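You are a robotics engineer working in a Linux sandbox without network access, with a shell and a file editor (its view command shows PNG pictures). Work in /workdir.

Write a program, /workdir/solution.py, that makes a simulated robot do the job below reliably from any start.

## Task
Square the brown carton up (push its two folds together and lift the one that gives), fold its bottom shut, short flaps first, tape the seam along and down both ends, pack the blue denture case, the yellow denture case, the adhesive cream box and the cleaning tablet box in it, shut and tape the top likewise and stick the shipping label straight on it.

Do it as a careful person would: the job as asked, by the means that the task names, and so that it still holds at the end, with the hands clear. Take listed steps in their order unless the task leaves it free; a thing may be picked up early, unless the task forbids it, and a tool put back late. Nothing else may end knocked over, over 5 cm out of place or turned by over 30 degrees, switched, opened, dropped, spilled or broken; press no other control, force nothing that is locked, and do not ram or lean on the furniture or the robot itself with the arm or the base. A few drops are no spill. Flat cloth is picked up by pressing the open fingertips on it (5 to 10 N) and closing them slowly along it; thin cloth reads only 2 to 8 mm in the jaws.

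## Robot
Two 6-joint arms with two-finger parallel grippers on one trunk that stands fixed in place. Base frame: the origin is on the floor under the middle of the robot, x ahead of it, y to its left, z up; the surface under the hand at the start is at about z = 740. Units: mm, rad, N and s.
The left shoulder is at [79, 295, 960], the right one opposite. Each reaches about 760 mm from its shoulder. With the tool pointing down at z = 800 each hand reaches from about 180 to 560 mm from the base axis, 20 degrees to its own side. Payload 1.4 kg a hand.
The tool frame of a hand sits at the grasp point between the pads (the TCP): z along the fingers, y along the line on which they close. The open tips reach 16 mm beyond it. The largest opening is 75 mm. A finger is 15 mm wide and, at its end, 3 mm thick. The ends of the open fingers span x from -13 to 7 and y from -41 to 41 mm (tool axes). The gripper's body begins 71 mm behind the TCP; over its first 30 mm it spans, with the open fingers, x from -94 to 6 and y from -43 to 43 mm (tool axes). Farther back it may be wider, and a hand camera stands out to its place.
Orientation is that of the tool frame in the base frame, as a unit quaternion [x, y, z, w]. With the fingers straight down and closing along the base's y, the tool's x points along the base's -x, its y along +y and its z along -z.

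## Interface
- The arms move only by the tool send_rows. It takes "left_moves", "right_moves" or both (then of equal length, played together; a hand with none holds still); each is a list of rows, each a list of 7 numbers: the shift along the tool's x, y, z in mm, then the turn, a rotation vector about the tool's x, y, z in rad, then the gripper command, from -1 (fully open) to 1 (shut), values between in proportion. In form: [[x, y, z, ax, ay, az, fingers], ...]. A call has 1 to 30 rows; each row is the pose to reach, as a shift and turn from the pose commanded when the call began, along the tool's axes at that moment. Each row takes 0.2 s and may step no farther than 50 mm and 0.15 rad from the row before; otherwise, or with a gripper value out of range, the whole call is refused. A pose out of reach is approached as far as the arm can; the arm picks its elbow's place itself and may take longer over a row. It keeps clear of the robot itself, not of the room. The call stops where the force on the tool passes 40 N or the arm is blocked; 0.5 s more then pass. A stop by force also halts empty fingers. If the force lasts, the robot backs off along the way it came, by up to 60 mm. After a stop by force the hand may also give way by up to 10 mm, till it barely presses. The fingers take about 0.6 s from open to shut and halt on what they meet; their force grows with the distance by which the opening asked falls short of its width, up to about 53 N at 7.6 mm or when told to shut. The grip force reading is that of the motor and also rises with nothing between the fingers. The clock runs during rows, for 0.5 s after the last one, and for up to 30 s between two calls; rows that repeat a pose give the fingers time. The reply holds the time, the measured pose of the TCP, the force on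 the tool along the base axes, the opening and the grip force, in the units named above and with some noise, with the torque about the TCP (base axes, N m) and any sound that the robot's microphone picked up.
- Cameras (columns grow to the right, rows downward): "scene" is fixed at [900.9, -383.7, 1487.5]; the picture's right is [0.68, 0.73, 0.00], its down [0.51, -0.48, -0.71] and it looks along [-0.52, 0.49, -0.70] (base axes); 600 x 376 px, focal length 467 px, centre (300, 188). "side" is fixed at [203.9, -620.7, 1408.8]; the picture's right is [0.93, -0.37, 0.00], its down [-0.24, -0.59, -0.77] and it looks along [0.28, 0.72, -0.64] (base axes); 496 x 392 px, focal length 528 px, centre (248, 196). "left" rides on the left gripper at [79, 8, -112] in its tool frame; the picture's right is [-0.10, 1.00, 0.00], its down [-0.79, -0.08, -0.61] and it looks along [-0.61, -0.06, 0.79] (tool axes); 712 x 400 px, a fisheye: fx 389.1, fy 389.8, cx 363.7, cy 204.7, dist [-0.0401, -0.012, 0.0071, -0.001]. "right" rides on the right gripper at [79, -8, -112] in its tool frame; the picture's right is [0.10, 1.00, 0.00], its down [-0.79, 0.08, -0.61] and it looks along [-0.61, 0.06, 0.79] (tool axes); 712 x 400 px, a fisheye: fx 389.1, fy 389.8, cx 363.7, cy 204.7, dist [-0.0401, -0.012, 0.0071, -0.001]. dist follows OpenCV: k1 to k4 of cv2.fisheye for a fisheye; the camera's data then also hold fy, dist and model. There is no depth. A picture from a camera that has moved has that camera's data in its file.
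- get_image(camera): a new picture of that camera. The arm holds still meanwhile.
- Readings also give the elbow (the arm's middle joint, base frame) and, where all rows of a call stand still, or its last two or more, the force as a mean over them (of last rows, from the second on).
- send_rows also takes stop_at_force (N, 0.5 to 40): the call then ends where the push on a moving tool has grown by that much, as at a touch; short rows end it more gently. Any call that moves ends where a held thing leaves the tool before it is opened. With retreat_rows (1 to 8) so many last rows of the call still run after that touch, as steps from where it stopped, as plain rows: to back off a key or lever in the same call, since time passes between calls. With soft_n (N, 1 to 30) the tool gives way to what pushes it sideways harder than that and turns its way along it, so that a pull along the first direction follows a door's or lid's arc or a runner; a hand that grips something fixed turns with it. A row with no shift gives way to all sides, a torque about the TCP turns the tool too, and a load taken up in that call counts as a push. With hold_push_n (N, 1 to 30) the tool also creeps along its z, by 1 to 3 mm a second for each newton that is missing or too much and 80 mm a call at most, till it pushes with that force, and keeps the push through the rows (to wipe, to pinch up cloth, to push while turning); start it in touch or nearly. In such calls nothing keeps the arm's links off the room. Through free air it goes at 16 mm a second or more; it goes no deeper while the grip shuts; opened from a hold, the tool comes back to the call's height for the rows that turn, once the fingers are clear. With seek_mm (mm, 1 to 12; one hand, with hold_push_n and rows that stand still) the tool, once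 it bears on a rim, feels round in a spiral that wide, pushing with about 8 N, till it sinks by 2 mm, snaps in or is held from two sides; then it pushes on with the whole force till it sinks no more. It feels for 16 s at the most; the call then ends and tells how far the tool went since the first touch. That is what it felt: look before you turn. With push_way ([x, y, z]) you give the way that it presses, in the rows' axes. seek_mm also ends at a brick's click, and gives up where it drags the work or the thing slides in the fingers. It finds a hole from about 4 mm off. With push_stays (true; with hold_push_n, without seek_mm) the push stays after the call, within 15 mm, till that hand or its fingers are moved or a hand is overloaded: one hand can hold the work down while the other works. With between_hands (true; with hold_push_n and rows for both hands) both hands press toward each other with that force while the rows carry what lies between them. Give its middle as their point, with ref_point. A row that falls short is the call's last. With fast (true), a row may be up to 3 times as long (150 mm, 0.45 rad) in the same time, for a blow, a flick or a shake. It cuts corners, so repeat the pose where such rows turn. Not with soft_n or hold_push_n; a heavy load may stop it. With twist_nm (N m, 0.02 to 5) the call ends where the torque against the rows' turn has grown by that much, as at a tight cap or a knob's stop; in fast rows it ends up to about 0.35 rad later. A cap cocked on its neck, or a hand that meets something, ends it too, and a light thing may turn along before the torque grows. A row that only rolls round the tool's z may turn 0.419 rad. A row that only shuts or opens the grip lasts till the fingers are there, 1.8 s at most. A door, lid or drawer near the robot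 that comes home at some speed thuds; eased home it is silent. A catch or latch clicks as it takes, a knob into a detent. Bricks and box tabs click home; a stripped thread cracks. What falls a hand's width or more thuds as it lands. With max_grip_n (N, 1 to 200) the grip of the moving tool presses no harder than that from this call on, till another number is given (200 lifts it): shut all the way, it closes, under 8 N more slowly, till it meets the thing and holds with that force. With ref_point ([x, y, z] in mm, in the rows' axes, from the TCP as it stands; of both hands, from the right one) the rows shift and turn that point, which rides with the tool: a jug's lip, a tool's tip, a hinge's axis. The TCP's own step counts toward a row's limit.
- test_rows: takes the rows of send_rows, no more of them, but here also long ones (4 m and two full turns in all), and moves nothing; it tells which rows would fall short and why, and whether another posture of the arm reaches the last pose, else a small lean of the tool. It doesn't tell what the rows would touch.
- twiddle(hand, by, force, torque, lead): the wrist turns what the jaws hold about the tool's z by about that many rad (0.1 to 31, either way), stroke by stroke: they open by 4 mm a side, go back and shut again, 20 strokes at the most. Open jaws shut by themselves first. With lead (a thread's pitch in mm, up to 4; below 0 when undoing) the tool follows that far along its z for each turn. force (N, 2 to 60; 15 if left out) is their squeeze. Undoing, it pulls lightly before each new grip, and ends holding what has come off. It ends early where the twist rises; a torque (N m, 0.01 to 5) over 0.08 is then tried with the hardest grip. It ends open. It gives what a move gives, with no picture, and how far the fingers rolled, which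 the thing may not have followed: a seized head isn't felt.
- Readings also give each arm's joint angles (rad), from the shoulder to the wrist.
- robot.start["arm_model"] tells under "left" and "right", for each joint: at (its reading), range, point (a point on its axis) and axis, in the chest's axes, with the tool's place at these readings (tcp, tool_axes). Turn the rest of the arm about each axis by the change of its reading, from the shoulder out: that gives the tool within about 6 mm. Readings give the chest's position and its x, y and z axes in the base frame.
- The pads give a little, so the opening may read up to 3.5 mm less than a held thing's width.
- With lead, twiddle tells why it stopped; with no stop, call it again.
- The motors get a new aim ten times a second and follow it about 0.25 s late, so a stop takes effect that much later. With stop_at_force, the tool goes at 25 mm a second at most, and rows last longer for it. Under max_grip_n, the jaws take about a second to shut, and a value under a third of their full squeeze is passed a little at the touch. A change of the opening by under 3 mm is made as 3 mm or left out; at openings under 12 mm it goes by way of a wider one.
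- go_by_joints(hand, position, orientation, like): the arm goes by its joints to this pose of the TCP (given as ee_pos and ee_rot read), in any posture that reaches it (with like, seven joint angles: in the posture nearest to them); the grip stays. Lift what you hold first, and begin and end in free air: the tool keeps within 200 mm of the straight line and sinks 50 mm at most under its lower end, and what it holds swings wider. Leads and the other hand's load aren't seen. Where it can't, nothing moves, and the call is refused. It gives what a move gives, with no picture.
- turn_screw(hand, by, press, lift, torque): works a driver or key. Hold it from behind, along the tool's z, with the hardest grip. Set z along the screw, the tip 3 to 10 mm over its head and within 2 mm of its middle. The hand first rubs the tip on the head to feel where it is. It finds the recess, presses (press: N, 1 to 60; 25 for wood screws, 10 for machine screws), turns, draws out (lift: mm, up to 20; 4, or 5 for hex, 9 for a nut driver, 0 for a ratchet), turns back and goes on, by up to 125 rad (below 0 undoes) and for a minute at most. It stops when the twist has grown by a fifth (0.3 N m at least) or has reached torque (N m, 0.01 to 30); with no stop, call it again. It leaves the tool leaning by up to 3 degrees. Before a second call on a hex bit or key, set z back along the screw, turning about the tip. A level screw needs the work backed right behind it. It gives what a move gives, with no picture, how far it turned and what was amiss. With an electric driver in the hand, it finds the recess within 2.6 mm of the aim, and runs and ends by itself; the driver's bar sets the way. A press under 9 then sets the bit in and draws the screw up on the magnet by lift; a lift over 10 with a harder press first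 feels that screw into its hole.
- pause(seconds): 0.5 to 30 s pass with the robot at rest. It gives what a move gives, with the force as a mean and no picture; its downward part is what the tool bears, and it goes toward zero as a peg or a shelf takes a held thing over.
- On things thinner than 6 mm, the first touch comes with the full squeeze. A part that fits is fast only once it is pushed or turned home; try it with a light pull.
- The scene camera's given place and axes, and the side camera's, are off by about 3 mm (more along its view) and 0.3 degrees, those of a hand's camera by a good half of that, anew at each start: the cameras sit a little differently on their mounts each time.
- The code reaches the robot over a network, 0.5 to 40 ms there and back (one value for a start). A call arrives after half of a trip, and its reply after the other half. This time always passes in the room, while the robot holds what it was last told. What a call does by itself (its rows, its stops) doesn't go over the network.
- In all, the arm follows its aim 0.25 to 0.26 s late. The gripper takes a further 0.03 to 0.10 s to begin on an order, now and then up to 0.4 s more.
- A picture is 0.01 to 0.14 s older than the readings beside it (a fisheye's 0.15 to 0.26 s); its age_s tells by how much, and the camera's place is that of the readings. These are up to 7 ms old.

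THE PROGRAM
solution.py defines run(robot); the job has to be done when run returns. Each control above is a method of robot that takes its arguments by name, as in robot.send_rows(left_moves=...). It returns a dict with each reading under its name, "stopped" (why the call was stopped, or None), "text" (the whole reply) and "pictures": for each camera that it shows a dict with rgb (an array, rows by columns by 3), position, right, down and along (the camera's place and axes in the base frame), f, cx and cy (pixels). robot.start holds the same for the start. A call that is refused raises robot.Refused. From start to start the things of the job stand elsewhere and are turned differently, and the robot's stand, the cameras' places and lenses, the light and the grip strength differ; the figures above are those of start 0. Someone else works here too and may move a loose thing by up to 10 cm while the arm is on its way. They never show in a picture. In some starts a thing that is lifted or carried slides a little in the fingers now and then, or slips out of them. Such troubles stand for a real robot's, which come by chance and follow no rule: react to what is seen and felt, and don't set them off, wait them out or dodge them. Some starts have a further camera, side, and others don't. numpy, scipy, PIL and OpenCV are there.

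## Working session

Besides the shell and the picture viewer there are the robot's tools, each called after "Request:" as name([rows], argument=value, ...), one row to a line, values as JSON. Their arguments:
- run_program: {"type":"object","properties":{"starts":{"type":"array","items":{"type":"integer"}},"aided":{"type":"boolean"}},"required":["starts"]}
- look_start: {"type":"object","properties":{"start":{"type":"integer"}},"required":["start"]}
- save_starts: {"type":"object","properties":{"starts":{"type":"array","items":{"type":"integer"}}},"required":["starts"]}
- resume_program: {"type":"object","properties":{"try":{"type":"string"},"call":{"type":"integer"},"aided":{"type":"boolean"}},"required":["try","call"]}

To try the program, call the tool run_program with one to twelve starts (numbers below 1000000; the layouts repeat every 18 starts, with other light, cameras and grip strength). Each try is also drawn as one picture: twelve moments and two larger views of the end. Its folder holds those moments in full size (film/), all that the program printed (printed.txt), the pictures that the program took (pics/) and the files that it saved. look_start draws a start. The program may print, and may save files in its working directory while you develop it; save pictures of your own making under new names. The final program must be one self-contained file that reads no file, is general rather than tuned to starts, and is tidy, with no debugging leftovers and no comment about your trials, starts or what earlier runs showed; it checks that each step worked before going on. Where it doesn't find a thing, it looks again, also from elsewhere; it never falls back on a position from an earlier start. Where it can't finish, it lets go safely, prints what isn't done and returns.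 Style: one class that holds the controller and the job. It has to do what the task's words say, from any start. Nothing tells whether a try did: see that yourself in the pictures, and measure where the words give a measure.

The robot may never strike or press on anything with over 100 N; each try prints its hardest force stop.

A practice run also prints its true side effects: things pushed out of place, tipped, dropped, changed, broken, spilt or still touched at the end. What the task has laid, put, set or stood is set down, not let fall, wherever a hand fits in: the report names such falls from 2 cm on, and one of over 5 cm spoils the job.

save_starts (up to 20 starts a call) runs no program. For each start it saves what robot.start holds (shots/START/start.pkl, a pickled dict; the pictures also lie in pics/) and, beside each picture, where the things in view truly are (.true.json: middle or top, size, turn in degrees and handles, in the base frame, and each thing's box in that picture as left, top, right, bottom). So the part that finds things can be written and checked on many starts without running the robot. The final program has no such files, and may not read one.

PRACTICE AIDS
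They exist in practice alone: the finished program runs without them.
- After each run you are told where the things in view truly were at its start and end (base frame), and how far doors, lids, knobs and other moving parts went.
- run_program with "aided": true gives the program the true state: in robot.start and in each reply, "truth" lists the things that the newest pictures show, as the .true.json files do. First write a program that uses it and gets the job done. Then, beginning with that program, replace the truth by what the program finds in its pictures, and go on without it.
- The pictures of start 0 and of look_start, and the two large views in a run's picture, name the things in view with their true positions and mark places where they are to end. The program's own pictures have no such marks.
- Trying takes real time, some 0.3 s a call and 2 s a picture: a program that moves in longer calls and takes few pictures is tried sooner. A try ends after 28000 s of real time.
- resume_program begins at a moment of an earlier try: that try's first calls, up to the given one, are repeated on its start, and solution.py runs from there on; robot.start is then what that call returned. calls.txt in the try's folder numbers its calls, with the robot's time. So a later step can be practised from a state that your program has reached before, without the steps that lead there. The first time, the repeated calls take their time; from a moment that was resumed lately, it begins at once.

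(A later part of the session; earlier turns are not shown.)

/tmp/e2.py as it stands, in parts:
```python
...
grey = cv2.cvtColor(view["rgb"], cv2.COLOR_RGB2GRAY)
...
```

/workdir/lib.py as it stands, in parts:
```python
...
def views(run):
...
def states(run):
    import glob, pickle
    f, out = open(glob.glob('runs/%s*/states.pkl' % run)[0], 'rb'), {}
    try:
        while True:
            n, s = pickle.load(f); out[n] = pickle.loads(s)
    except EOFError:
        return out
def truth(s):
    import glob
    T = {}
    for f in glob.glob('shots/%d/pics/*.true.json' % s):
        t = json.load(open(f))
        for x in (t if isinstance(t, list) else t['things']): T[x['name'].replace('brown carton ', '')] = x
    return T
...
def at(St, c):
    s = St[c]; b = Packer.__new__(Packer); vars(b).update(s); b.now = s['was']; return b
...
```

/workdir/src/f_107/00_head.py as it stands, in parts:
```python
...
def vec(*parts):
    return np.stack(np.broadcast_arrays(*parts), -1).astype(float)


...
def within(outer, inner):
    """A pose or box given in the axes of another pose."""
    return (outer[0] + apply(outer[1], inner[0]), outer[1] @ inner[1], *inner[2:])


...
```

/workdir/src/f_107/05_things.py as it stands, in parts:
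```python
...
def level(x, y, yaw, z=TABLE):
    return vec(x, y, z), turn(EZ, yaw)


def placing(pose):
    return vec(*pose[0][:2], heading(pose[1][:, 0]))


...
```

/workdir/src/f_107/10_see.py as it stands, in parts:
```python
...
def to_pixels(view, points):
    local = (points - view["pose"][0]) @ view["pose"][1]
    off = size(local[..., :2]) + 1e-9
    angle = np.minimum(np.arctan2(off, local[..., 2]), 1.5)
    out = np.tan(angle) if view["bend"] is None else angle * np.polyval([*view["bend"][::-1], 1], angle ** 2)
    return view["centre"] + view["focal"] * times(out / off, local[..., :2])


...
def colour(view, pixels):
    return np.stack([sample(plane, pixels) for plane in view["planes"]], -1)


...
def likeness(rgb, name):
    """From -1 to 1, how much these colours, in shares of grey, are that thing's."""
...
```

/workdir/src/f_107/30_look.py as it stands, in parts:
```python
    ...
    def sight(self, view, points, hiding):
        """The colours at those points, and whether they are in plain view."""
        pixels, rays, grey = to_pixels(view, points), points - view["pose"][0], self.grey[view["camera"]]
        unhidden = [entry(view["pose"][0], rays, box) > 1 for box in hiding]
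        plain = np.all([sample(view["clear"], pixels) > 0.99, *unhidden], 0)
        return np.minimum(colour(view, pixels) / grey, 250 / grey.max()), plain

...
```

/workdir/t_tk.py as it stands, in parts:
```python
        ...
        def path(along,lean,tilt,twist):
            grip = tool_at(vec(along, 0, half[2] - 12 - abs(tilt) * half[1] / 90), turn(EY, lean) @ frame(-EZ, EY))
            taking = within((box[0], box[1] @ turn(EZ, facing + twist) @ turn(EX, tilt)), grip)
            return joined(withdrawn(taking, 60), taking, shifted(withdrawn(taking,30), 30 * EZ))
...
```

```bash
cd /workdir; cat f/10_see.py; sed -n 1,177p f/30_look.py
```

```text
# Colours as ranges: the least and most hue, the least and most saturation, the least brightness, and their worth.
WHITE, STICKER = (-99, 399, -1, 0.16, 2.1, 1), (-99, 399, -1, 0.2, 1.5, 0)
COLOURS = {
    "carton": [(20, 46, 0.25, 0.5, 0.2, 1), (20, 60, 0.4, 2, 0.2, 0)],
    "gun": [(-15, 14, 0.42, 2, 0.3, 1)],
    "tape": [(15, 44, 0.55, 2, 0.7, 1), (10, 44, 0.1, 2, 1.9, 1)],
    "label": [WHITE],
    "blue denture case": [(195, 230, 0.36, 2, 0.3, 1), (198, 228, 0.15, 2, 1.5, 1), STICKER],
    "yellow denture case": [(34, 62, 0.52, 2, 0.5, 1), (30, 62, 0.8, 2, 0.4, 1), (44, 66, 0.22, 2, 2.2, 1), STICKER],
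    "cleaning tablet box": [(236, 330, 0.11, 2, 0.2, 1)],
    "adhesive cream box": [WHITE, (110, 185, 0.12, 2, 1, 1)],
}
CARD = vec(2.36, 2, 1.5)  # the carton's red, green and blue, in shares of grey
FAINT, GLIMPSED, SEEN, WELL_SEEN = 0.4, 0.55, 0.7, 0.85  # qualities of a fit
# A finger's and the palm's corners, as the hand's own camera sees them.
FINGER_PROFILE = (7, 16, 3), (-5, 16, 3), (7, -45, 26), (7, -62, 26), (-55, -42, 26), (-97, -56, 26)
FINGER_RIM = np.array([(x, y, z) for x, z, thick in FINGER_PROFILE for y in (-1, thick)])
PALM_RIM = np.array([(x, y, z) for x in (-97, 6) for y in range(-45, 46, 10) for z in (-64, -88)])
LENS = vec(79, 0, -112)


def aimed(target, far, axes, off=25):
    """The tool's pose at which its camera has the target that far away, and that far off the fingers' line."""
    return tool_at(target, axes, LENS + times(far, vec(-sin(off), 0, cos(off))))


def camera_pose(picture):
    return vec(*picture["position"]), vec(*(picture[axis] for axis in ("right", "down", "along")))


def sharpened(rgb):
    """The picture with each pixel on the light or the dark side of an edge, not between."""
    rgb = np.float32(cv2.GaussianBlur(rgb, (0, 0), 0.8))
    light, dark = cv2.dilate(rgb, None), cv2.erode(rgb, None)
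    return np.uint8(np.where((2 * rgb - light - dark).sum(-1, keepdims=True) > 0, light, dark))


def view_of(camera, picture):
    rgb = np.asarray(picture["rgb"])
    return dict(camera=camera, rgb=rgb, planes=cv2.split(sharpened(rgb)), clear=np.ones(rgb.shape[:2], np.uint8),
                pose=camera_pose(picture), focal=vec(picture["f"], picture.get("fy", picture["f"])),
                centre=vec(picture["cx"], picture["cy"]), bend=picture.get("dist"))


def to_pixels(view, points):
    local = (points - view["pose"][0]) @ view["pose"][1]
    off = size(local[..., :2]) + 1e-9
    angle = np.minimum(np.arctan2(off, local[..., 2]), 1.5)
    out = np.tan(angle) if view["bend"] is None else angle * np.polyval([*view["bend"][::-1], 1], angle ** 2)
    return view["centre"] + view["focal"] * times(out / off, local[..., :2])


def to_rays(view, pixels):
    """The pixels' directions in the camera's axes."""
    flat = (pixels - view["centre"]) / view["focal"]
    out = size(flat) + 1e-9
    angle = np.arctan(out)
    for _ in range(0 if view["bend"] is None else 6):
        angle = out / np.polyval([*view["bend"][::-1], 1], angle ** 2)
    return np.concatenate([times(np.sin(angle) / out, flat), np.cos(angle)[..., None]], -1)


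def sample(image, pixels):
    return ndimage.map_coordinates(image, [pixels[..., 1], pixels[..., 0]], np.float32, order=1)


def colour(view, pixels):
    return np.stack([sample(plane, pixels) for plane in view["planes"]], -1)


def cover_hull(view, points):
    hull = cv2.convexHull(to_pixels(view, points).astype(np.int32))
    cv2.polylines(cv2.fillConvexPoly(view["clear"], hull, 0), [hull], True, 0, 9)


def cover_spheres(view, centres, radii):
    radii = view["focal"][0] * 1.1 * np.minimum(radii / size(centres - view["pose"][0]), 1)
    for centre, radius in zip(to_pixels(view, centres).astype(int).tolist(), radii):
        cv2.circle(view["clear"], centre, int(radius), 0, -1)


def likeness(rgb, name):
    """From -1 to 1, how much these colours, in shares of grey, are that thing's."""
    hsv = cv2.cvtColor(np.float32(rgb).reshape(1, -1, 3), cv2.COLOR_RGB2HSV).reshape(rgb.shape)
    hue, saturation, brightness = (hsv[..., 0] + 40) % 360 - 40, hsv[..., 1], hsv[..., 2]
    margins = [least((hue - first) / 4, (last - hue) / 4, (saturation - pale) / 0.04, (deep - saturation) / 0.04,
                     (brightness / dark - 1) / 0.15, worth) for first, last, pale, deep, dark, worth in COLOURS[name]]
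    return np.max(margins, 0).clip(-1)


def entry(eye, rays, box):
    """At which share of each ray the box begins."""
    start, half = (np.float32(v)[..., None] for v in (apply(back(box[1]), eye - box[0]), box[2]))
    pace = 1 / (np.float32(back(box[1])) @ np.float32(rays.T) + 1e-9)
    middle, depth = -start * pace, half * abs(pace)
    near, far = np.moveaxis(middle - depth, -2, 0), np.moveaxis(middle + depth, -2, 0)
    first, last = np.maximum(np.maximum(*near[:2]), near[2]), np.minimum(np.minimum(*far[:2]), far[2])
    return np.where((first < last) & (first > 0), first, np.inf)


def meeting(eye, rays, boxes):
    return least(*(entry(eye, rays, box) for box in boxes)) < np.inf


def matches(views):
    """Rows of two views' numbers and a ray of each toward what seems the same spot."""
    sift, seen, found = cv2.SIFT_create(1000, contrastThreshold=0.02), [], []
    for i, view in enumerate(views):
        grey = cv2.cvtColor(view["rgb"], cv2.COLOR_RGB2GRAY)
        keys, marks = sift.detectAndCompute(grey, cv2.erode(view["clear"], np.ones((7, 7))))
        if len(keys) > 9:
            marks = np.sqrt(marks / marks.sum(1, keepdims=True))
            rays = to_rays(view, np.array([key.pt for key in keys]) - 0.25)
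            for j, other_marks, other_rays in seen:
                unlike = 1 - marks @ other_marks.T
                best, two = unlike.argmin(1), np.partition(unlike, 1, 1)[:, :2]
                sure = (unlike.argmin(0)[best] == np.arange(len(marks))) & (two[:, 0] < 0.64 * two[:, 1])
                pairs = np.c_[np.full((len(rays), 2), (i, j)), rays, other_rays[best]][sure]
                found.append(pairs[::len(pairs) // 60 + 1])
            seen.append((i, marks, rays))
    return np.vstack(found)


def crossing(eyes, axes, pairs):
    """By how many pixels the paired rays miss each other, and whether they meet at a likely place."""
    i, j = pairs[:, :2].T.astype(int)
    one, other, base = apply(axes[i], pairs[:, 2:5]), apply(axes[j], pairs[:, 5:]), eyes[j] - eyes[i]
    normal = np.cross(one, other)
    square = (normal ** 2).sum(1) + 1e-9
    far = np.array([(np.cross(base, ray) * normal).sum(1) / square for ray in (other, one)])
    miss = 390 * (normal * base).sum(1) / np.sqrt(square) / (np.hypot(*far) + 1e-9)
    return miss, (far > 80).all(0) & (far < 1200).all(0) & (square > 0.01)

    # Seeing

    def lens(self, hand, q, error):
        place, axes = self.mount[hand]
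        return within(true_pose(hand, q, error), (place + error[11:14], spin(error[14:]) @ axes))

    def view(self, camera):
        """The camera's latest picture at its true pose, with the arms marked as hiding what is behind them."""
        view = view_of(camera, self.now["pictures"][camera])
        if camera in HANDS:
            read = solve(camera, within(view["pose"], inverse(self.mount[camera])))[0]
            view["angles"] = read + self.link_angles(camera) - self.angles(camera)
            view["pose"] = self.lens(camera, view["angles"], self.error[camera])
            finger = FINGER_RIM + (0, self.now[camera + "_opening"] / 2, 0)
            for rim in finger, finger * (1, -1, 1), PALM_RIM:
                cover_hull(view, self.point(camera, rim))
            view["clear nearby"] = view["clear"].copy()
        else:
            view["pose"] = shifted(view["pose"], self.offset[camera])
        for hand in HANDS:
            centres, radii, _ = self.spheres(hand, self.pose(hand), self.now[hand + "_opening"])
            own = 2 * len(FINGER) + len(PALM)
            shown = slice(own, own + len(self.carried[hand])) if hand == camera else slice(None)
            cover_spheres(view, centres[0, shown], radii[shown] + 7)
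        self.keep(view)  #DEV
        return view

    def look(self, *cameras):
        self.call("pause", seconds=0.5)
        TRUTH.clear()  #DEV
        views = []
        for camera in cameras or (*HANDS, *self.offset):
            self.call("get_image", camera=camera)
            views.append(self.view(camera))
        return views

    def balance(self, views):
        """Finds each camera's grey from how it shows the flat carton."""
        points = within(self.bench, (vec(*np.mgrid[-170:130:8, -220:220:8], 10).reshape(-1, 3), EYE))[0]
        for camera in {view["camera"] for view in views}:
            seen = [colour(view, to_pixels(view, points)) for view in views if view["camera"] == camera]
            rgb = np.vstack(seen + [np.tile(70 * CARD, (9, 1))])
            red, green, blue = rgb.T
            brown = (red > blue + 30) & (red > 1.25 * blue) & (red < 2.1 * blue) & (red < 1.35 * green)
            self.grey[camera] = np.median(rgb[brown], 0) / CARD

    def hiding(self, name):
        """The boxes that may hide the thing, with what is in and on the carton."""
        load = [within(within(self.at["carton"], pose), HULLS[other][-1]) for other, pose in self.load.items()]
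        return self.room(name) + [grown(box, 4) for box in load]

    def sight(self, view, points, hiding):
        """The colours at those points, and whether they are in plain view."""
        pixels, rays, grey = to_pixels(view, points), points - view["pose"][0], self.grey[view["camera"]]
        unhidden = [entry(view["pose"][0], rays, box) > 1 for box in hiding]
        plain = np.all([sample(view["clear"], pixels) > 0.99, *unhidden], 0)
        return np.minimum(colour(view, pixels) / grey, 250 / grey.max()), plain

    def find(self, name, model, views):
        """The place and turn at which the thing's colour best fills its outline and no more, as seen from above."""
        boxes, room = model(0, 0, np.arange(0, 360, 10)), self.hiding(name)
        top = max(np.max(box[0][..., 2] + apply(abs(box[1]), box[2])[..., 2]) for box in boxes)
        grid = within(self.bench, (vec(*np.mgrid[-270:401:5, -470:471:5], top - TABLE - 3), EYE))[0]
        votes, count = -0.3, 0.6
        for view in views:
            rgb, plain = self.sight(view, grid.reshape(-1, 3), room)
            votes, count = votes + plain * likeness(rgb, name), count + plain
        chart, near = np.float32(votes / count).reshape(grid.shape[:2]), vec(*np.mgrid[-210:211:5, -210:211:5], 0)
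        masks = np.float32(meeting(1e5 * EZ, near.reshape(-1, 3) - 1e5 * EZ, boxes)).reshape(-1, *near.shape[:2])
        rings = [cv2.dilate(mask, None, iterations=3) - mask for mask in masks]
        filled = np.array([cv2.filter2D(chart, -1, mask / mask.sum() - 0.6 * ring / ring.sum())
                           for mask, ring in zip(masks, rings)])
        k, i, j = np.argwhere(filled == filled[:, 20:-20, 20:-20].max())[0]
        return *grid[i, j, :2], wrap(10 * k + heading(self.bench[1][:, 0]))

    def fit(self, name, model, guess, spans, views, hiding=None):
        """The model's parameters at which its boxes best cover the thing's colour, and how well they do."""
        guess, spans, chance = vec(*guess), vec(*spans), np.random.default_rng(0)
        best, hiding = guess, self.hiding(name) if hiding is None else hiding

        def samples(reach, blur=4, count=2400):
            boxes = model(*(best + reach * spans * chance.uniform(-1, 1, (count // len(model(*best)), len(best)))).T)
            shares = chance.uniform(-2, 2, (len(boxes), count // len(boxes), 3)).clip(-1, 1)
            points = np.vstack([box[0] + apply(box[1], share * box[2]) for box, share in zip(boxes, shares)])
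            points += chance.normal(0, blur, points.shape)
            for view in views:
                rgb, plain = self.sight(view, points, hiding)
                if plain.sum() > 9:
                    eye, worth = view["pose"][0], 1 if view["camera"] in HANDS else 0.5
                    yield eye, points[plain] - eye, worth * likeness(rgb[plain], name)

        for reach in 1, 1, 0.5, 0.25, 0.12, 0.06:
            seen = list(samples(reach))
            for step in reach * np.diag(spans)[spans > 0]:
                tried = best + np.linspace(-1, 1, 9)[:, None] * step
                boxes = model(*tried.T)
                cover = sum(meeting(eye, rays, boxes) @ like for eye, rays, like in seen)
                best = tried[np.argmax(cover - 8 * size((tried - guess) / (spans + 1e-9)) ** 2)]
        boxes = [shifted(box, 2 * CORNERS) for box in model(*best)]
        seen = [(meeting(eye, rays, boxes).mean(0), like) for eye, rays, like in samples(0, 9)]
        inside, outside = (sum(like[hit == side].sum() for hit, like in seen)
                           / (30 + sum(abs(like[hit == side]).sum() for hit, like in seen)) for side in (1, 0))
        return best, (inside - outside) / 2

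    def find_bench(self, views, near, span):
        """Finds the bench by its edges, and with it what stands round it."""
        def score(x, y, yaw):
            bench, total = level(x, y, yaw), 0
            for view, (rim, across) in itertools.product(views, BENCH_RIMS):
                pixels = [to_pixels(view, within(bench, (rim + side * width * across, EYE))[0]) for side in (-1, 1)]
                step = np.subtract(*(np.log(colour(view, side) + 10) for side in pixels))
                contrast = np.clip(5 * step - 4 * step.mean(-1, keepdims=True), -0.3, 0.3)
                plain = least(*(sample(view["clear"], side) for side in pixels))
                total = total + size(times(plain, contrast).mean(-2))
            return total

        for width, reach in (20, span), (7, (20, 20, 4)):
            near = search(score, *zip(np.subtract(near, reach), np.add(near, reach)))[0]
        self.bench = level(*near)
        self.things.update({name: [within(self.bench, box)] for name, box in FURNITURE.items()})
        self.balance(views)
        return near

    def watch(self, hand, target, *avoid, far=400):
        """Brings a free hand to its own side, clear of those spheres, with its camera on the target."""
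        room = self.room()
        others = [(centres, radii + 15) for centres, radii in map(all_of, (self.standing(OTHER[hand]), *avoid))]

        def score(away, *lean):
            pose = aimed(target, away, leaning(*lean))
            off = size(within(pose, (LENS, EYE))[0] - target - far * vec(-0.35, 0.5 * SIDE[hand], 0.8))
            gap = self.gaps(self.spheres(hand, pose, 75), room, others)
            return (least(gap, 45) - off / 8 - abs(lean[2]) / 10)[:, 0]

        (away, *lean), _ = search(score, (far - 60, far + 200), (-30, 70), (-60, 60), (-120, 120), crowd=48)
        say("watch", hand, vec(away, *lean), search.best) if search.best < 15 else 0  #DEV
        self.travel(hand, aimed(target, away, leaning(*lean)), 75)

    def survey(self, hand):
        """Pictures of the table from postures that differ as much as they can."""
        low, high = (-40, -200, 270, -50, -70, -180), (160, 240, 420, 80, 70, 180)
        u, v, far, *lean = np.random.default_rng(0).uniform(low, high, (5000, 6)).T
        poses = aimed(within(self.bench, (vec(u, v, 0), EYE))[0], far, leaning(*lean), 28)
        free = np.flatnonzero(self.gaps(self.spheres(hand, poses), self.room(), [self.standing(OTHER[hand])]) > 35)
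        q, chosen, views = motor_angles(hand, poses, self.error[hand])[0], [free[0]], []
        while len(chosen) < 14:
            chosen.append(free[size((q[free, None] - q[chosen]) * (2, 2, 2, 1.5, 1.5, 1)).min(1).argmax()])
        while chosen:
            nearest = chosen.pop(abs(q[chosen] - self.angles(hand)).max(1).argmin())
            self.travel(hand, row(poses, nearest), 0)
            views += self.look(hand)
        return views

    def calibrate(self, views):
        """Finds the arms' errors, and the wrist's play in each view, at which the rays to the same spots meet best."""
        pairs, q = matches(views), np.reshape([view["angles"] for view in views], (2, -1, 6))

        def lenses(shares):
            poses = []
            for hand, angles, share in zip(HANDS, q.copy(), shares.reshape(2, -1)):
                self.error[hand] = arm_error(hand, self.home[hand], share[:len(USUAL_ERROR)])
                angles[:, 3:] += 0.12 * share[len(USUAL_ERROR):].reshape(-1, 3)
                poses.append(self.lens(hand, angles, self.error[hand]))
            return joined(*poses)

        steps = np.eye(2 * len(USUAL_ERROR) + 3 * len(views))
        shares = np.zeros(len(steps))
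        for blur in 25, 12, 6, 3, 1.5, 0.8, 0.8:
            miss, likely = crossing(*lenses(shares), pairs)
            weight = likely / (blur + miss ** 2 / blur)
            changes = np.array([crossing(*lenses(shares + step / 1000), pairs)[0] - miss for step in steps])
            slopes = changes * 1000 * weight
            shares -= np.linalg.solve(slopes @ slopes.T + steps, slopes @ (miss * weight) + shares)
        for view, *pose in zip(views, *lenses(shares)):
            view["pose"] = pose
        say("pairs", len(pairs), (likely & (abs(miss) < 1.5)).sum(), "%.2f" % np.median(abs(miss[likely & (abs(miss) < 3)])))  #DEV
```

```bash
cd /workdir; cat t_rec.py; cat replay.py; cat f/dev0.py f/dev1.py; cat lib.py
```

```text
"""t_rec.py RUN_START from to [pic]: readings of recorded calls; saves their pictures side by side in /tmp/rec.png"""
import sys; from replay import records; import numpy as np, cv2
d,a0,a1=sys.argv[1],int(sys.argv[2]),int(sys.argv[3]); pics=[]
np.set_printoptions(precision=1,suppress=True)
for n,(name,a,out) in enumerate(records('runs/'+d)):
    if n>a1: break
    if n>=a0 and isinstance(out,dict):
        if name=='get_image': pics.append(out['pictures'][a['camera']]['rgb']); print(n,'image',a['camera']); continue
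        print(n,out['time'],name[:5],{k[:5]:(len(v) if 'moves' in k else v) for k,v in a.items() if k not in('position','orientation')},*[(h[0],out[h+'_ee_pos'],out[h+'_contact_force'],out[h+'_opening'],out[h+'_grip_force']) for h in('left','right') if h+'_moves' in a],(out.get('stopped') or '')[:30])
if pics:
    pics=[cv2.resize(p,(712,400)) for p in pics]; pics+= [pics[0]*0]*(len(pics)%2)
    cv2.imwrite('/tmp/rec.png',np.vstack([np.hstack(pics[i:i+2]) for i in range(0,len(pics),2)])[...,::-1])
"""replay.py module run_folder : plays the recorded replies to a build and tells where its calls first differ."""
import sys, pickle, importlib.util, os, numpy as np, cv2
def records(d):
    with open(d + '/rec.pkl', 'rb') as f:
        while True:
            try: name, a, out = pickle.load(f)
            except EOFError: return
            if isinstance(out, dict) and out.get('pictures'):
                out['pictures'] = {c: {**p, 'rgb': cv2.imdecode(p['rgb'], 1)} for c, p in out['pictures'].items()}
            yield name, a, out
class Differs(BaseException): pass
class Replay:
    class Refused(Exception): pass
    def __init__(s, d, tol=0.05):
        s.it, s.n, s.worst, s.tol = records(d), 0, 0, tol; s.start = next(s.it)[2]
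    def __getattr__(s, name):
        def f(**a):
            was, b, out = next(s.it, (None, {}, None)); s.n += 1
            if was != name or set(a) != set(b): raise Differs(s.n, name, was)
            for k in a:
                if isinstance(a[k], str): d = 9 * (a[k] != b[k])
                else: d = abs(np.subtract(a[k], b[k])).max() if np.shape(a[k]) == np.shape(b[k]) else 99
                s.worst = max(s.worst, d)
                if d > s.tol: raise Differs(s.n, name, k, d)
            if isinstance(out, str): raise s.Refused(out)
            return out
        return f
if __name__ == '__main__':
    path, d = map(os.path.abspath, sys.argv[1:3]); os.chdir(d)
    if 'views.pkl' in open(path).read() and os.path.exists('views.pkl'): os.remove('views.pkl')
    spec = importlib.util.spec_from_file_location('build', path); m = importlib.util.module_from_spec(spec); spec.loader.exec_module(m)
    m.Packer.peek = lambda *a: None; r = Replay(d)
    if hasattr(m, 'EVER'): m.EVER.update({n: dict(centre=np.zeros(3), tilt=0) for n in m.GOODS})
    try: m.run(r); print(d[-12:], 'same', r.n, 'calls, worst %.1g' % r.worst, 'left', len(list(r.it)))
    except Differs as e:
        import traceback; print(d[-12:], 'DIFFERS', e.args, [f.name + ':%d' % f.lineno for f in traceback.extract_tb(e.__traceback__)][3:])


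import pickle
np.set_printoptions(precision=1, suppress=True, linewidth=200)
DBG = open("dbg.txt", "w")
EVER = {}
NOSIDE = 0
TRUTH, LOG, STATES = {}, [], open("states.pkl", "wb")


def say(*a):
    print(*[round(float(k), 1) if isinstance(k, (float, np.floating)) else k for k in a], file=DBG, flush=True)


def true_frame(T):
    """Full pose from the truth: z toward the bottom flaps, and the shear."""
    shear = next((T[n]["now"] - 90 for n in ("left wall", "right wall") if n in T), 0)
    names = [n for w, s in (("left wall", "left"), ("brown carton", "front"), ("right wall", "right"), ("back wall", "back")) for n in (w, s + " bottom flap", s + " top flap")]
    ang = lambda k: [T[n]["now"] if n in T else 0 for n in names[k::3]]
    boxes = panels((np.zeros(3), EYE), shear, ang(1), ang(2))
    A, B = (np.array(v, float) for v in zip(*[(box[0], T[n]["centre"]) for n, box in zip(names, boxes) if n in T]))
    R = Rotation.align_vectors(B - B.mean(0), A - A.mean(0))[0].as_matrix()
    return (B.mean(0) - R @ A.mean(0), R), shear, vec(*ang(1)), vec(*ang(2)), size((A - A.mean(0)) @ R.T - B + B.mean(0)).max()


def carton_error(T, pose, shear, upper):
    true, s, up, low, bad = true_frame(T)
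    if true[1][:, 2] @ pose[1][:, 2] < 0:
        true, s, up = (true[0], true[1] @ turn(EX, 180)), -s, low[[0, 3, 2, 1]]
    if true[1][:, 0] @ pose[1][:, 0] < 0:
        true, up = (true[0], true[1] @ turn(EZ, 180)), up[[2, 3, 0, 1]]
    return [true[0].round(), round(heading(true[1][:, 0])), "err", (pose[0] - true[0]).round(), spun(pose[1] @ true[1].T).round(), "shear", s, "%+d" % round(shear - s), "flaps", up.round(), (upper - up).round()] + ["STALE"] * int(bad > 6)

    def noted(self, name, arguments):
        self.calls = getattr(self, "calls", 0) + 1
        pickle.dump((self.calls, pickle.dumps({"was": {k: v for k, v in self.now.items() if k not in ("pictures", "text")}, **{k: v for k, v in vars(self).items() if k not in ("robot", "now", "views", "was") and not callable(v)}})), STATES)
        STATES.flush()
        for t in self.now.get("truth") or []:
            old = EVER.get(t["name"])
            if old and size(vec(*t["centre"]) - old["centre"]) > 12 and "label" not in t["name"].split()[1:] and "door" not in t["name"] and not any(n and n in t["name"] for n in (*self.held.values(), *self.load)) \
                    and ("carton" not in t["name"] or min(size(self.reading(h)[0] - t["centre"]) for h in HANDS) > 230 and name != "get_image"):
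                say("MOVED", self.calls, t["name"], vec(*t["centre"]) - old["centre"], round(t["yaw"] - old["yaw"]), [round(size(self.reading(h)[0] - old["centre"])) for h in HANDS])
            TRUTH[t["name"].replace("brown carton ", "")] = EVER[t["name"].replace("brown carton ", "")] = t
        extra = [l for l in self.now["text"].split("\n") if l and not l.startswith(("time", "left_", "right_", "chest", "left joints", "right joints", "stops so far", "hardest press", "head pan"))]
        if extra == ["heard: rip"]:
            print("rip%d" % self.calls, end=" ", file=DBG, flush=True)
        elif extra and name != "get_image":
            say("TEXT", self.calls, *extra)

    def show(self, tag="", hands="", ref=None):
        T = {t["name"].replace("brown carton ", ""): t for t in self.now.get("truth") or []}
        out = [self.calls, tag] + ["".join(w[0] for w in n.split()).replace("f", "F", n.startswith("front")) + "=%d" % t["now"] for n, t in sorted(T.items())
                                   if "now" in t and "door" not in n and "back wall" != n != "right wall" and abs(t["now"]) > 1.5]
        if "inside" in T:
            out += [T["inside"]["top"], "%d" % T["inside"]["yaw"]]
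        elif ref is not None:
            out += [((vec(*T[n]["centre"]) - ref[0]) @ ref[1]).round() for n in ("back wall", "brown carton") if n in T][:1]
        if "brown carton" in T:
            out += ["t%d" % T["brown carton"]["tilt"]]
        for h in HANDS:
            if h[0] in hands:
                p, R = self.pose(h)
                spot = self.push[h][1]
                G = EYE if ref is None else ref[1]
                out += ["|" + h[0], ((self.point(h, spot) - (0 if ref is None else ref[0])) @ G).round() + 0, "e", ((self.point(h, spot) - within(self.goal[h], (spot, EYE))[0]) @ G).round() + 0,
                        round(size(spun(R @ self.goal[h][1].T))), "F", (self.felt(h, spot) @ G).round() + 0]
        say(*out)

    def peek(self, *cameras):
        for camera in cameras or ("side", "scene"):
            if camera in self.robot.start["pictures"] or camera != "side" or True:
                try:
                    self.call("get_image", camera=camera)
                except self.robot.Refused:
                    pass

    def stage(self, text):
        say("STAGE", getattr(self, "calls", 0), "%ds" % self.now["time"], text)

    def restore(self):
        vars(self).update(pickle.loads(SAVED))

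    def lab(self, tag, ref):
        self.peek("side", "right")
        t = TRUTH.get("shipping label")
        if t: say("   label", (vec(*t["centre"]) - ref[0]) @ ref[1], wrap(t["yaw"] - heading(ref[1][:, 0]), 90), {k: v for k, v in t.items() if k in ("tilt", "foot_top_z", "size")})
        self.show(tag, "r", ref)

    def keep(self, view):
        if type(self.robot).__name__ == "Fake": return
        with open("views.pkl", "ab") as f:
            pickle.dump({**{k: v for k, v in view.items() if k not in ("planes", "rgb", "clear", "clear nearby")}, "png": cv2.imencode(".png", view["rgb"])[1], "clear": cv2.imencode(".png", view["clear"])[1],
                         "call": getattr(self, "calls", 0), "truth": self.now.get("truth")}, f)

    def judge(self, name, quality):
        T, out = TRUTH, []
        try:
            if name == "flat":
                f = T["front bottom flap"]; v = unit(vec(*f["axis"]) * (1, 1, 0)); u = np.cross(v, EZ); c = vec(*f["pivot"]) + 48 * u - 70 * v
                out = [placing(self.at["carton"]) - vec(*c[:2], heading(u))]
            elif name == "carton":
                out = carton_error(T, self.at["carton"], self.shear, self.upper)
            else:
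                t = T[{"label": "shipping label", "gun": "red tape gun"}.get(name, name)]
                e = placing(self.at[name]) - vec(*t["centre"][:2], t["yaw"]); e[2] = wrap(e[2], 90); out = [e]
        except (KeyError, ValueError) as e:
            pass
        say("  seen", self.calls if hasattr(self, "calls") else 0, name[:6], "q%d" % (100 * quality), *out)

    def felt(self, hand, spot=TIP):
        q, w = self.angles(hand), np.array([0.35, 1.0, 0.8, 0.09, 0.1, 0.08])
        torque = STIFFNESS * self.lag(hand)
        torque = torque - self.torque(hand, q, self.weight[hand]) - friction(q, torque) * self.drag[hand]
        return np.linalg.lstsq(jacobian(hand, q, spot)[:, :3] / w[:, None], torque / w, rcond=None)[0]
"""Loads the dev build for offline tests."""
import sys, subprocess, json
import fake
import solution as S
from solution import *
S.DBG = sys.stdout
def packer(s=5):
    return Packer(fake.Fake(s))
def views(run):
    import glob, pickle
    f, out = open(glob.glob('runs/%s/views.pkl' % run)[0], 'rb'), []
    try:
        while True:
            v = pickle.load(f); v['rgb'] = cv2.imdecode(v.pop('png'), 1); v['clear'] = cv2.imdecode(v['clear'], 0)
            v['planes'] = cv2.split(sharpened(v['rgb'])); out.append(v)
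            v['T'] = {t['name'].replace('brown carton ', ''): t for t in v.pop('truth') or []}
    except EOFError:
        return out
def draw(v, boxes=(), scale=1):
    im = cv2.resize((v['rgb'] * (0.55 + 0.45 * v['clear'][..., None]) + (1 - v['clear'][..., None]) * vec(0, 0, 50)).astype(np.uint8), None, fx=scale, fy=scale, interpolation=cv2.INTER_CUBIC)
    for box in boxes:
        C = within(box[:2], (CORNERS * box[2], EYE))[0]
        for i in range(8):
            for k in (1, 2, 4):
                if not i & k: cv2.polylines(im, [(((to_pixels(v, np.linspace(C[i], C[i | k], 9)) + .5) * scale - .5).clip(-3000, 3000) * 8).astype(np.int32)], False, (0, 255, 0), 1, cv2.LINE_AA, 3)
    return im
def states(run):
    import glob, pickle
    f, out = open(glob.glob('runs/%s*/states.pkl' % run)[0], 'rb'), {}
    try:
        while True:
            n, s = pickle.load(f); out[n] = pickle.loads(s)
    except EOFError:
        return out
def truth(s):
    import glob
    T = {}
    for f in glob.glob('shots/%d/pics/*.true.json' % s):
        t = json.load(open(f))
        for x in (t if isinstance(t, list) else t['things']): T[x['name'].replace('brown carton ', '')] = x
    return T
def flat_of(T):
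    f = T['front bottom flap']; v = vec(*f['axis']) * (1, 1, 0); v = unit(v); u = np.cross(v, EZ); c = vec(*f['pivot']) + 48 * u - 70 * v; c[2] = 740
    return c, turn(EZ, heading(u))
def layout(s):
    import pickle
    b = packer(s); T = truth(s); flat = flat_of(T); b.bench = pickle.load(open('bench.pkl', 'rb'))[s]
    for n in GOODS: b.put(n, (vec(*T[n]['centre']), turn(EZ, T[n]['yaw'])))
    L = T['shipping label']; R = turn(EZ, L['yaw']); d = R[:, 1] * np.sign(R[:, 1] @ flat[1][:, 0])
    b.put('label', (vec(*L['centre']), turn(EZ, heading(d))))
    g = T.get('red tape gun'); b.put('gun', (vec(*g['centre']), turn(EZ, g['yaw'])) if g else within(b.bench, (vec(45, 282, 29), turn(EZ, 5))))
    b.things.update({n: [within(b.bench, x)] for n, x in FURNITURE.items()})
    b.put_carton(lying(flat, 2))
    return b
def shot(s):
    import pickle
    return pickle.load(open('shots/%d/start.pkl' % s, 'rb'))
def sheet(ims, cols, path='v/a.png', scale=1):
    h, w = max(i.shape[0] for i in ims), max(i.shape[1] for i in ims); out = np.zeros((h * -(-len(ims) // cols), w * cols, 3), np.uint8)
    for k, i in enumerate(ims): out[k // cols * h:k // cols * h + i.shape[0], k % cols * w:k % cols * w + i.shape[1]] = i
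    cv2.imwrite(path, cv2.resize(out[..., ::-1], None, fx=scale, fy=scale, interpolation=cv2.INTER_AREA))
def rect(view, pose, u=(-300, 700), v=(-700, 500), mm=3, z=0):
    U, V = np.meshgrid(np.arange(u[1], u[0], -mm), np.arange(v[1], v[0], -mm), indexing='ij')
    px = to_pixels(view, within(pose, (vec(U, V, z), EYE))[0]).astype(np.float32)
    return cv2.remap(view['rgb'], px[..., 0], px[..., 1], cv2.INTER_LINEAR)
def top(boxes, spheres=(), text='', x=(100, 800), y=(-400, 700), mm=2.2):
    im = np.full((int((x[1] - x[0]) / mm), int((y[1] - y[0]) / mm), 3), 255, np.uint8)
    px = lambda p: np.int32(vec(y[1] - p[..., 1], x[1] - p[..., 0]) / mm)
    for k in range(-400, 801, 100):
        cv2.line(im, px(vec(k, -400)).tolist(), px(vec(k, 700)).tolist(), (225, 225, 225)); cv2.line(im, px(vec(0, k)).tolist(), px(vec(900, k)).tolist(), (225, 225, 225) if k else (150, 150, 150))
    col = {'blue': (0, 0, 255), 'yell': (220, 180, 0), 'clea': (160, 0, 200), 'adhe': (0, 160, 0), 'gun': (255, 0, 0), 'cart': (150, 90, 30)}
    for n, box in ([(n, x) for n, xs in boxes.items() for x in xs] if isinstance(boxes, dict) else [('', b) for b in boxes]):
        cv2.polylines(im, [cv2.convexHull(px(within(box[:2], (CORNERS * box[2], EYE))[0]))], True, col.get(n[:4], (90, 90, 90)), 1)
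    for c, r in spheres:
        for p, k in zip(c.reshape(-1, 3), np.resize(r, c.size // 3)): cv2.circle(im, px(p).tolist(), int(k / mm), (0, 150, 150))
    cv2.putText(im, str(text), (5, 22), 0, 0.7, (0, 0, 0), 2); im[:, -1] = 0; im[-1] = 0
    return im
def at(St, c):
    s = St[c]; b = Packer.__new__(Packer); vars(b).update(s); b.now = s['was']; return b
def peeked(run, c, St):
    import glob
    calls=[int(l.split()[0]) for l in open('runs/%s/calls.txt'%run) if 'get_image' in l]
    p=sorted(glob.glob('runs/%s/pics/*.png'%run),key=lambda p:int(p.split('/')[-1].split('_')[0]))[calls.index(c)-len(calls)]
    cam=p.split('_')[-1][:-4]; b=at(St,c); b.keep=lambda v:0; b.now['pictures']={cam:{**json.load(open(p[:-4]+'.json')),'rgb':cv2.imread(p)[...,::-1].copy()}}
    return b,b.view(cam)
real_layout = layout
def layout(s):
    """From 1000 on: made-up layouts like the real ones; from 2000 on with the robot turned."""
    if s < 1000: return real_layout(s)
    r = np.random.default_rng(s); U = r.uniform; b = packer(s % 18)
    for h in HANDS: b.error[h] = arm_error(h, b.home[h], r.normal(0, .6, 17).clip(-1.2, 1.2)); b.goal[h] = b.pose(h)
    while True:
        b.things, b.at = {}, {}
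        b.bench = level(U(345, 490), U(-5, 210), U(-7, 7))
        if s >= 2000: b.bench = within(level(0, 0, U(20, 45), 0), level(U(440, 490), U(10, 60), 0))
        if (vec(190, 440, 0) - b.bench[0]) @ b.bench[1][:, 1] > 418: continue
        flat = within(b.bench, level(U(-55, 8), U(-50, 22), r.triangular(-15, 0, 20), 0))
        b.things.update({n: [within(b.bench, x)] for n, x in FURNITURE.items()}); b.put_carton(lying(flat, 2))
        keep = [within(flat, (np.zeros(3), EYE, vec(118, 165, 10)))]
        yaw = lambda: r.normal(-90, 13) if U() < .7 else U(-180, 180)
        draws = {'gun': lambda: (r.triangular(0, 45, 60), r.triangular(266, 282, 284), U(0, 8)), 'label': lambda: (r.triangular(25, 120, 205), r.triangular(-310, -285, -235), U(-32, 8)),
                 'blue denture case': lambda: (U(144, 186), U(85, 165), yaw()), 'yellow denture case': lambda: (U(153, 185), r.triangular(-135, -10, 45), yaw()),
                 'cleaning tablet box': lambda: (r.triangular(110, 165, 200), U(-190, -95), yaw()) if U() < .7 else (U(-90, 260), U(-330, -160), U(-180, 180)),
                 'adhesive cream box': lambda: (U(-90, 75), U(-335, -190), U(-180, 180))}
        for n, draw_ in draws.items():
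            for _ in range(25):
                b.put(n, within(b.bench, level(*draw_(), SHAPES[n][1])))
                reach = min(size(b.at[n][0][:2] - (60, y)) for y in (300, -300))
                if reach < 650 and all(box_room((x[0][None, None], x[1][None, None]), x[2], keep + (b.things['leaflet'] if n in GOODS else [])) > (1 if n == 'gun' else 7) for x in b.things[n]): break
            else: break
            keep += b.things[n]
        else: return b
```

```bash
cd /workdir; grep -n "cleani" runs/107_start309/dbg.txt | head; python3 t_rec.py 107_start309 766 800 | cut -c1-200
```

```text
9:  seen 94 cleani q52
12:  seen 101 cleani q20
13:  seen 108 cleani q53
14:  seen 115 cleani q31
15:  seen 122 cleani q52
219:STAGE 750 1033s cleaning tablet box
220:plan cleaning tablet box right -1.0
226:plan cleaning tablet box right -5.2
228:  seen 770 cleani q69
229:plan cleaning tablet box left -47.0
766 image scene
767 image side
768 1063.7 send_ {'right': 18} ('r', [602.2, -65.2, 836.3], [-9.9, -3.6, 0.0], 75.0, 0.1) 
769 1064.7 pause {'secon': 0.5} 
770 image right
771 1075.0 send_ {'right': 19} ('r', [269.2, -87.8, 1046.0], [4.7, 2.0, 2.3], 75.0, 0.0) 
772 1081.3 send_ {'left_': 23} ('l', [637.8, -13.4, 810.5], [1.3, 0.2, 0.9], 75.0, 0.0) 
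773 1082.3 pause {'secon': 0.5} 
774 image left
775 1083.1 send_ {'left_': 1} ('l', [632.9, -12.8, 802.5], [8.1, -3.1, -2.2], 75.0, 0.0) 
776 1083.9 send_ {'left_': 1} ('l', [639.3, -22.1, 801.8], [-12.2, 7.3, 3.5], 75.0, 0.0) 
777 1084.6 send_ {'left_': 1} ('l', [653.5, -34.0, 797.8], [-10.5, 7.7, 4.0], 75.0, 0.1) 
778 1086.1 send_ {'left_': 5} ('l', [659.3, -46.0, 782.3], [-7.5, 9.9, 5.3], 74.7, 0.2) 
779 1086.8 send_ {'left_': 1} ('l', [661.3, -49.6, 780.0], [-7.6, 8.6, 4.6], 74.7, 0.1) 
780 1087.6 send_ {'left_': 1} ('l', [662.4, -51.4, 780.1], [10.6, 1.5, 3.2], 74.7, 0.2) 
781 1088.3 send_ {'left_': 1} ('l', [661.9, -51.8, 780.4], [12.2, 2.0, 3.4], 74.4, 0.0) 
782 1089.8 send_ {'left_': 5, 'max_g': 200} ('l', [661.8, -51.7, 780.0], [10.0, 2.5, 3.0], 74.4, 0.0) 
783 1091.6 send_ {'left_': 5} ('l', [627.2, -20.3, 790.8], [14.7, -5.6, -3.2], 74.7, 0.1) 
784 1097.7 send_ {'left_': 22} ('l', [285.7, 196.6, 978.8], [5.3, -0.6, 1.8], 75.0, 0.1) 
785 1099.1 send_ {'right': 4} ('r', [284.8, -58.1, 1015.1], [-3.8, -2.5, -2.0], 75.0, 0.2) 
786 1100.1 pause {'secon': 0.5} 
787 image left
788 image right
789 image scene
790 image side
791 1104.7 send_ {'right': 16} ('r', [567.6, -226.8, 962.6], [-0.8, 0.1, -0.8], 75.0, 0.2) 
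792 1108.1 send_ {'left_': 14} ('l', [571.6, 83.6, 962.3], [-9.9, 0.1, -1.4], 75.0, 0.1) 
793 1109.1 pause {'secon': 0.5} 
794 image left
795 image right
796 image scene
797 image side
798 1115.9 send_ {'left_': 29} ('l', [323.5, 308.3, 1026.4], [1.8, -0.8, 1.5], 75.0, 0.0) 
799 1119.5 send_ {'right': 15} ('r', [337.5, -25.4, 1041.6], [0.9, -0.6, 0.6], 75.0, 0.2) 
800 1120.5 pause {'secon': 0.5} 
```

View /tmp/rec.png

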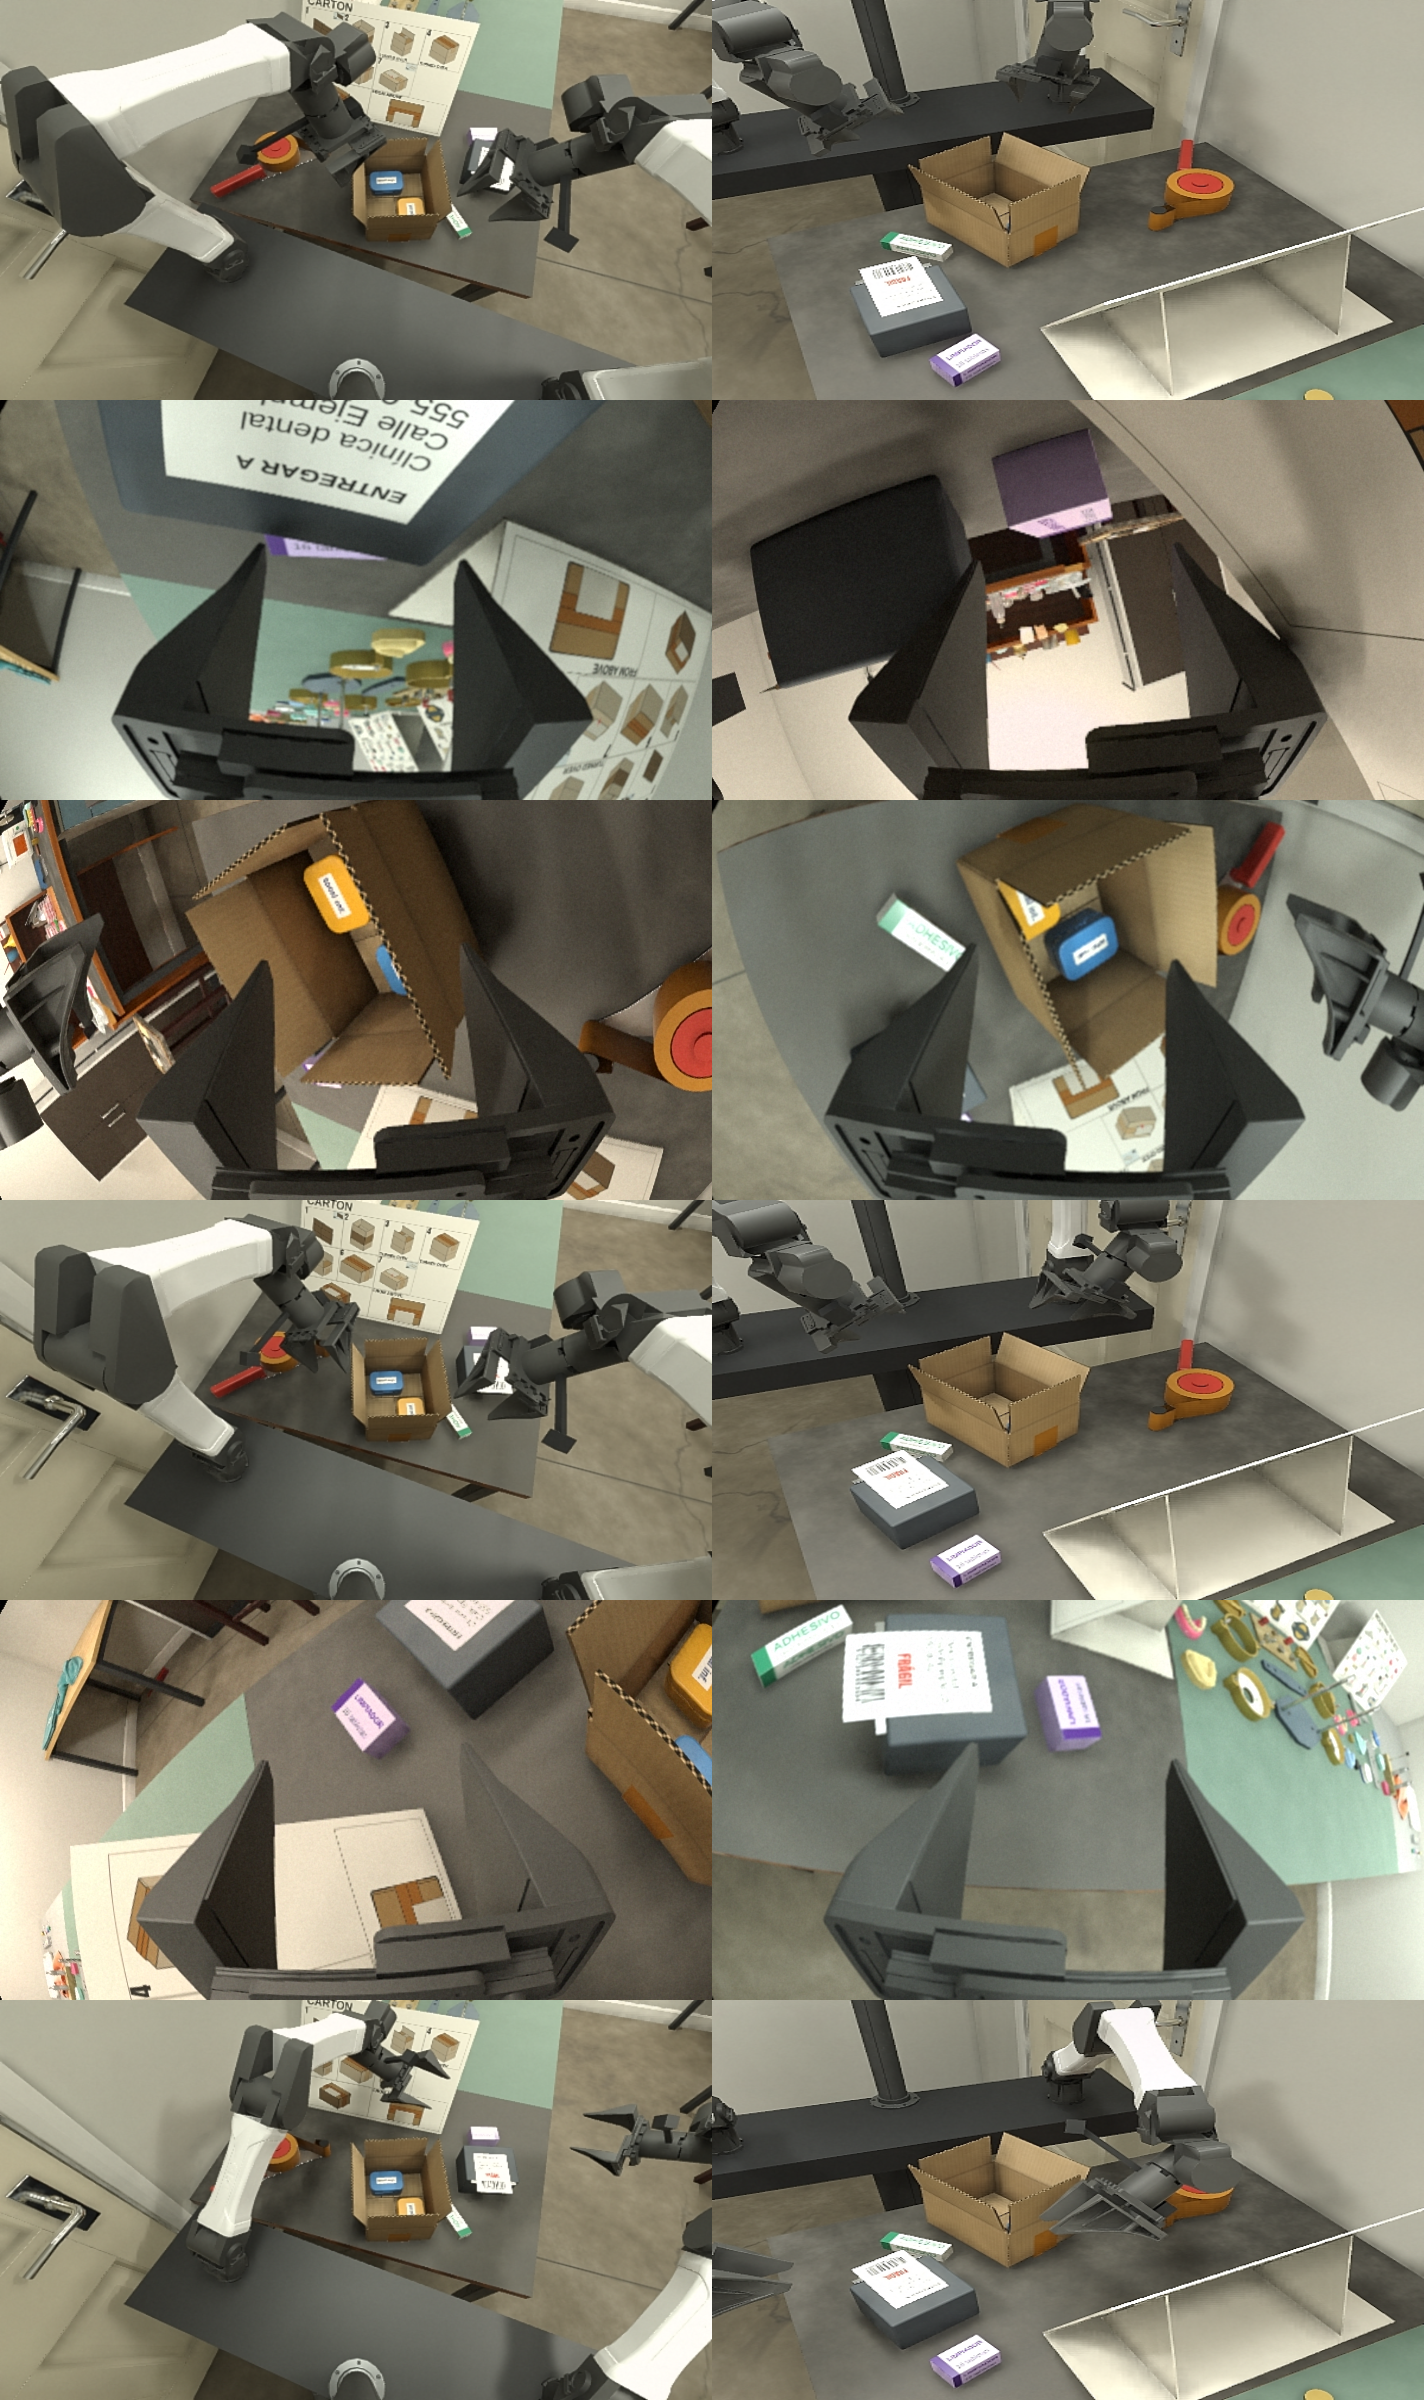

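```bash
cd /workdir; cat r.sh; ./r.sh 0 11 >/dev/null 2>&1; cat > /tmp/a.py <<'EOF'
import sys; sys.path.insert(0,'/workdir')
from lib import *
St=states('107_start309'); n='cleaning tablet box'; last=None
for c,s in St.items():
    if n in s['at']:
        p=placing(s['at'][n])
        if last is None or abs(p-last).max()>0.1: print(c,p)
        last=p
V=views('107_start309')
pose=level(662,-66,-85,757)
print(truth(3)[n])
for v in V:
    if v['call'] in (794,795,796,797,770,774):
        b=at(St,v['call'])
        pts=within(pose,(vec(*np.mgrid[-20:21:5,-12:13:4],16).reshape(-1,3),EYE))[0]
        rgb,plain=b.sight(v,pts,[])
        raw=colour(v,to_pixels(v,pts))
        hsv=cv2.cvtColor(np.float32(rgb)[None],cv2.COLOR_RGB2HSV)[0]
        print(v['call'],v['camera'],b.grey[v['camera']],np.median(raw,0),np.median(hsv,0)*(1,100,1),likeness(rgb,n).mean())
EOF
python3 /tmp/a.py
```

```text
#!/bin/bash
# r.sh first last [run call] : dev build of the job's steps first..last-1
cd /workdir; ./m.sh x1.py $3 $4; echo "FIRST, LAST = $1, $2" >> solution.py
95 [638.  -61.8  19.7]
771 [668.5 -78.3 -66.2]
775 [662.4 -73.2 -66.2]
{'name': 'cleaning tablet box', 'centre': [660.0, -66.0, 757.0], 'size': [70.0, 45.0, 34.0], 'yaw': 113.0, 'tilt': 0, 'foot_top_z': [740.0, 774.0]}
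770 right [80.5 84.  80. ] [48.3 52.7 51. ] [194.7   6.3   0.6] -0.722234611946439
774 left [80.7 76.2 68.7] [244.7 213.2 227. ] [287.    9.7   3.1] -0.07354045730261576
794 left [80.7 76.2 68.7] [252.9 223.6 234.6] [300.    5.3   3.1] -0.28440962034085443
795 right [80.5 84.  80. ] [253.3 244.4 254.5] [300.    2.3   3. ] -0.3763682371567166
796 scene [81.6 81.5 74.7] [254.2 252.  249. ] [0.  0.  3.1] -1.0
797 side [87.2 87.1 82.7] [254.6 254.1 254.8] [0.  0.  2.9] -0.5871983286407259
```

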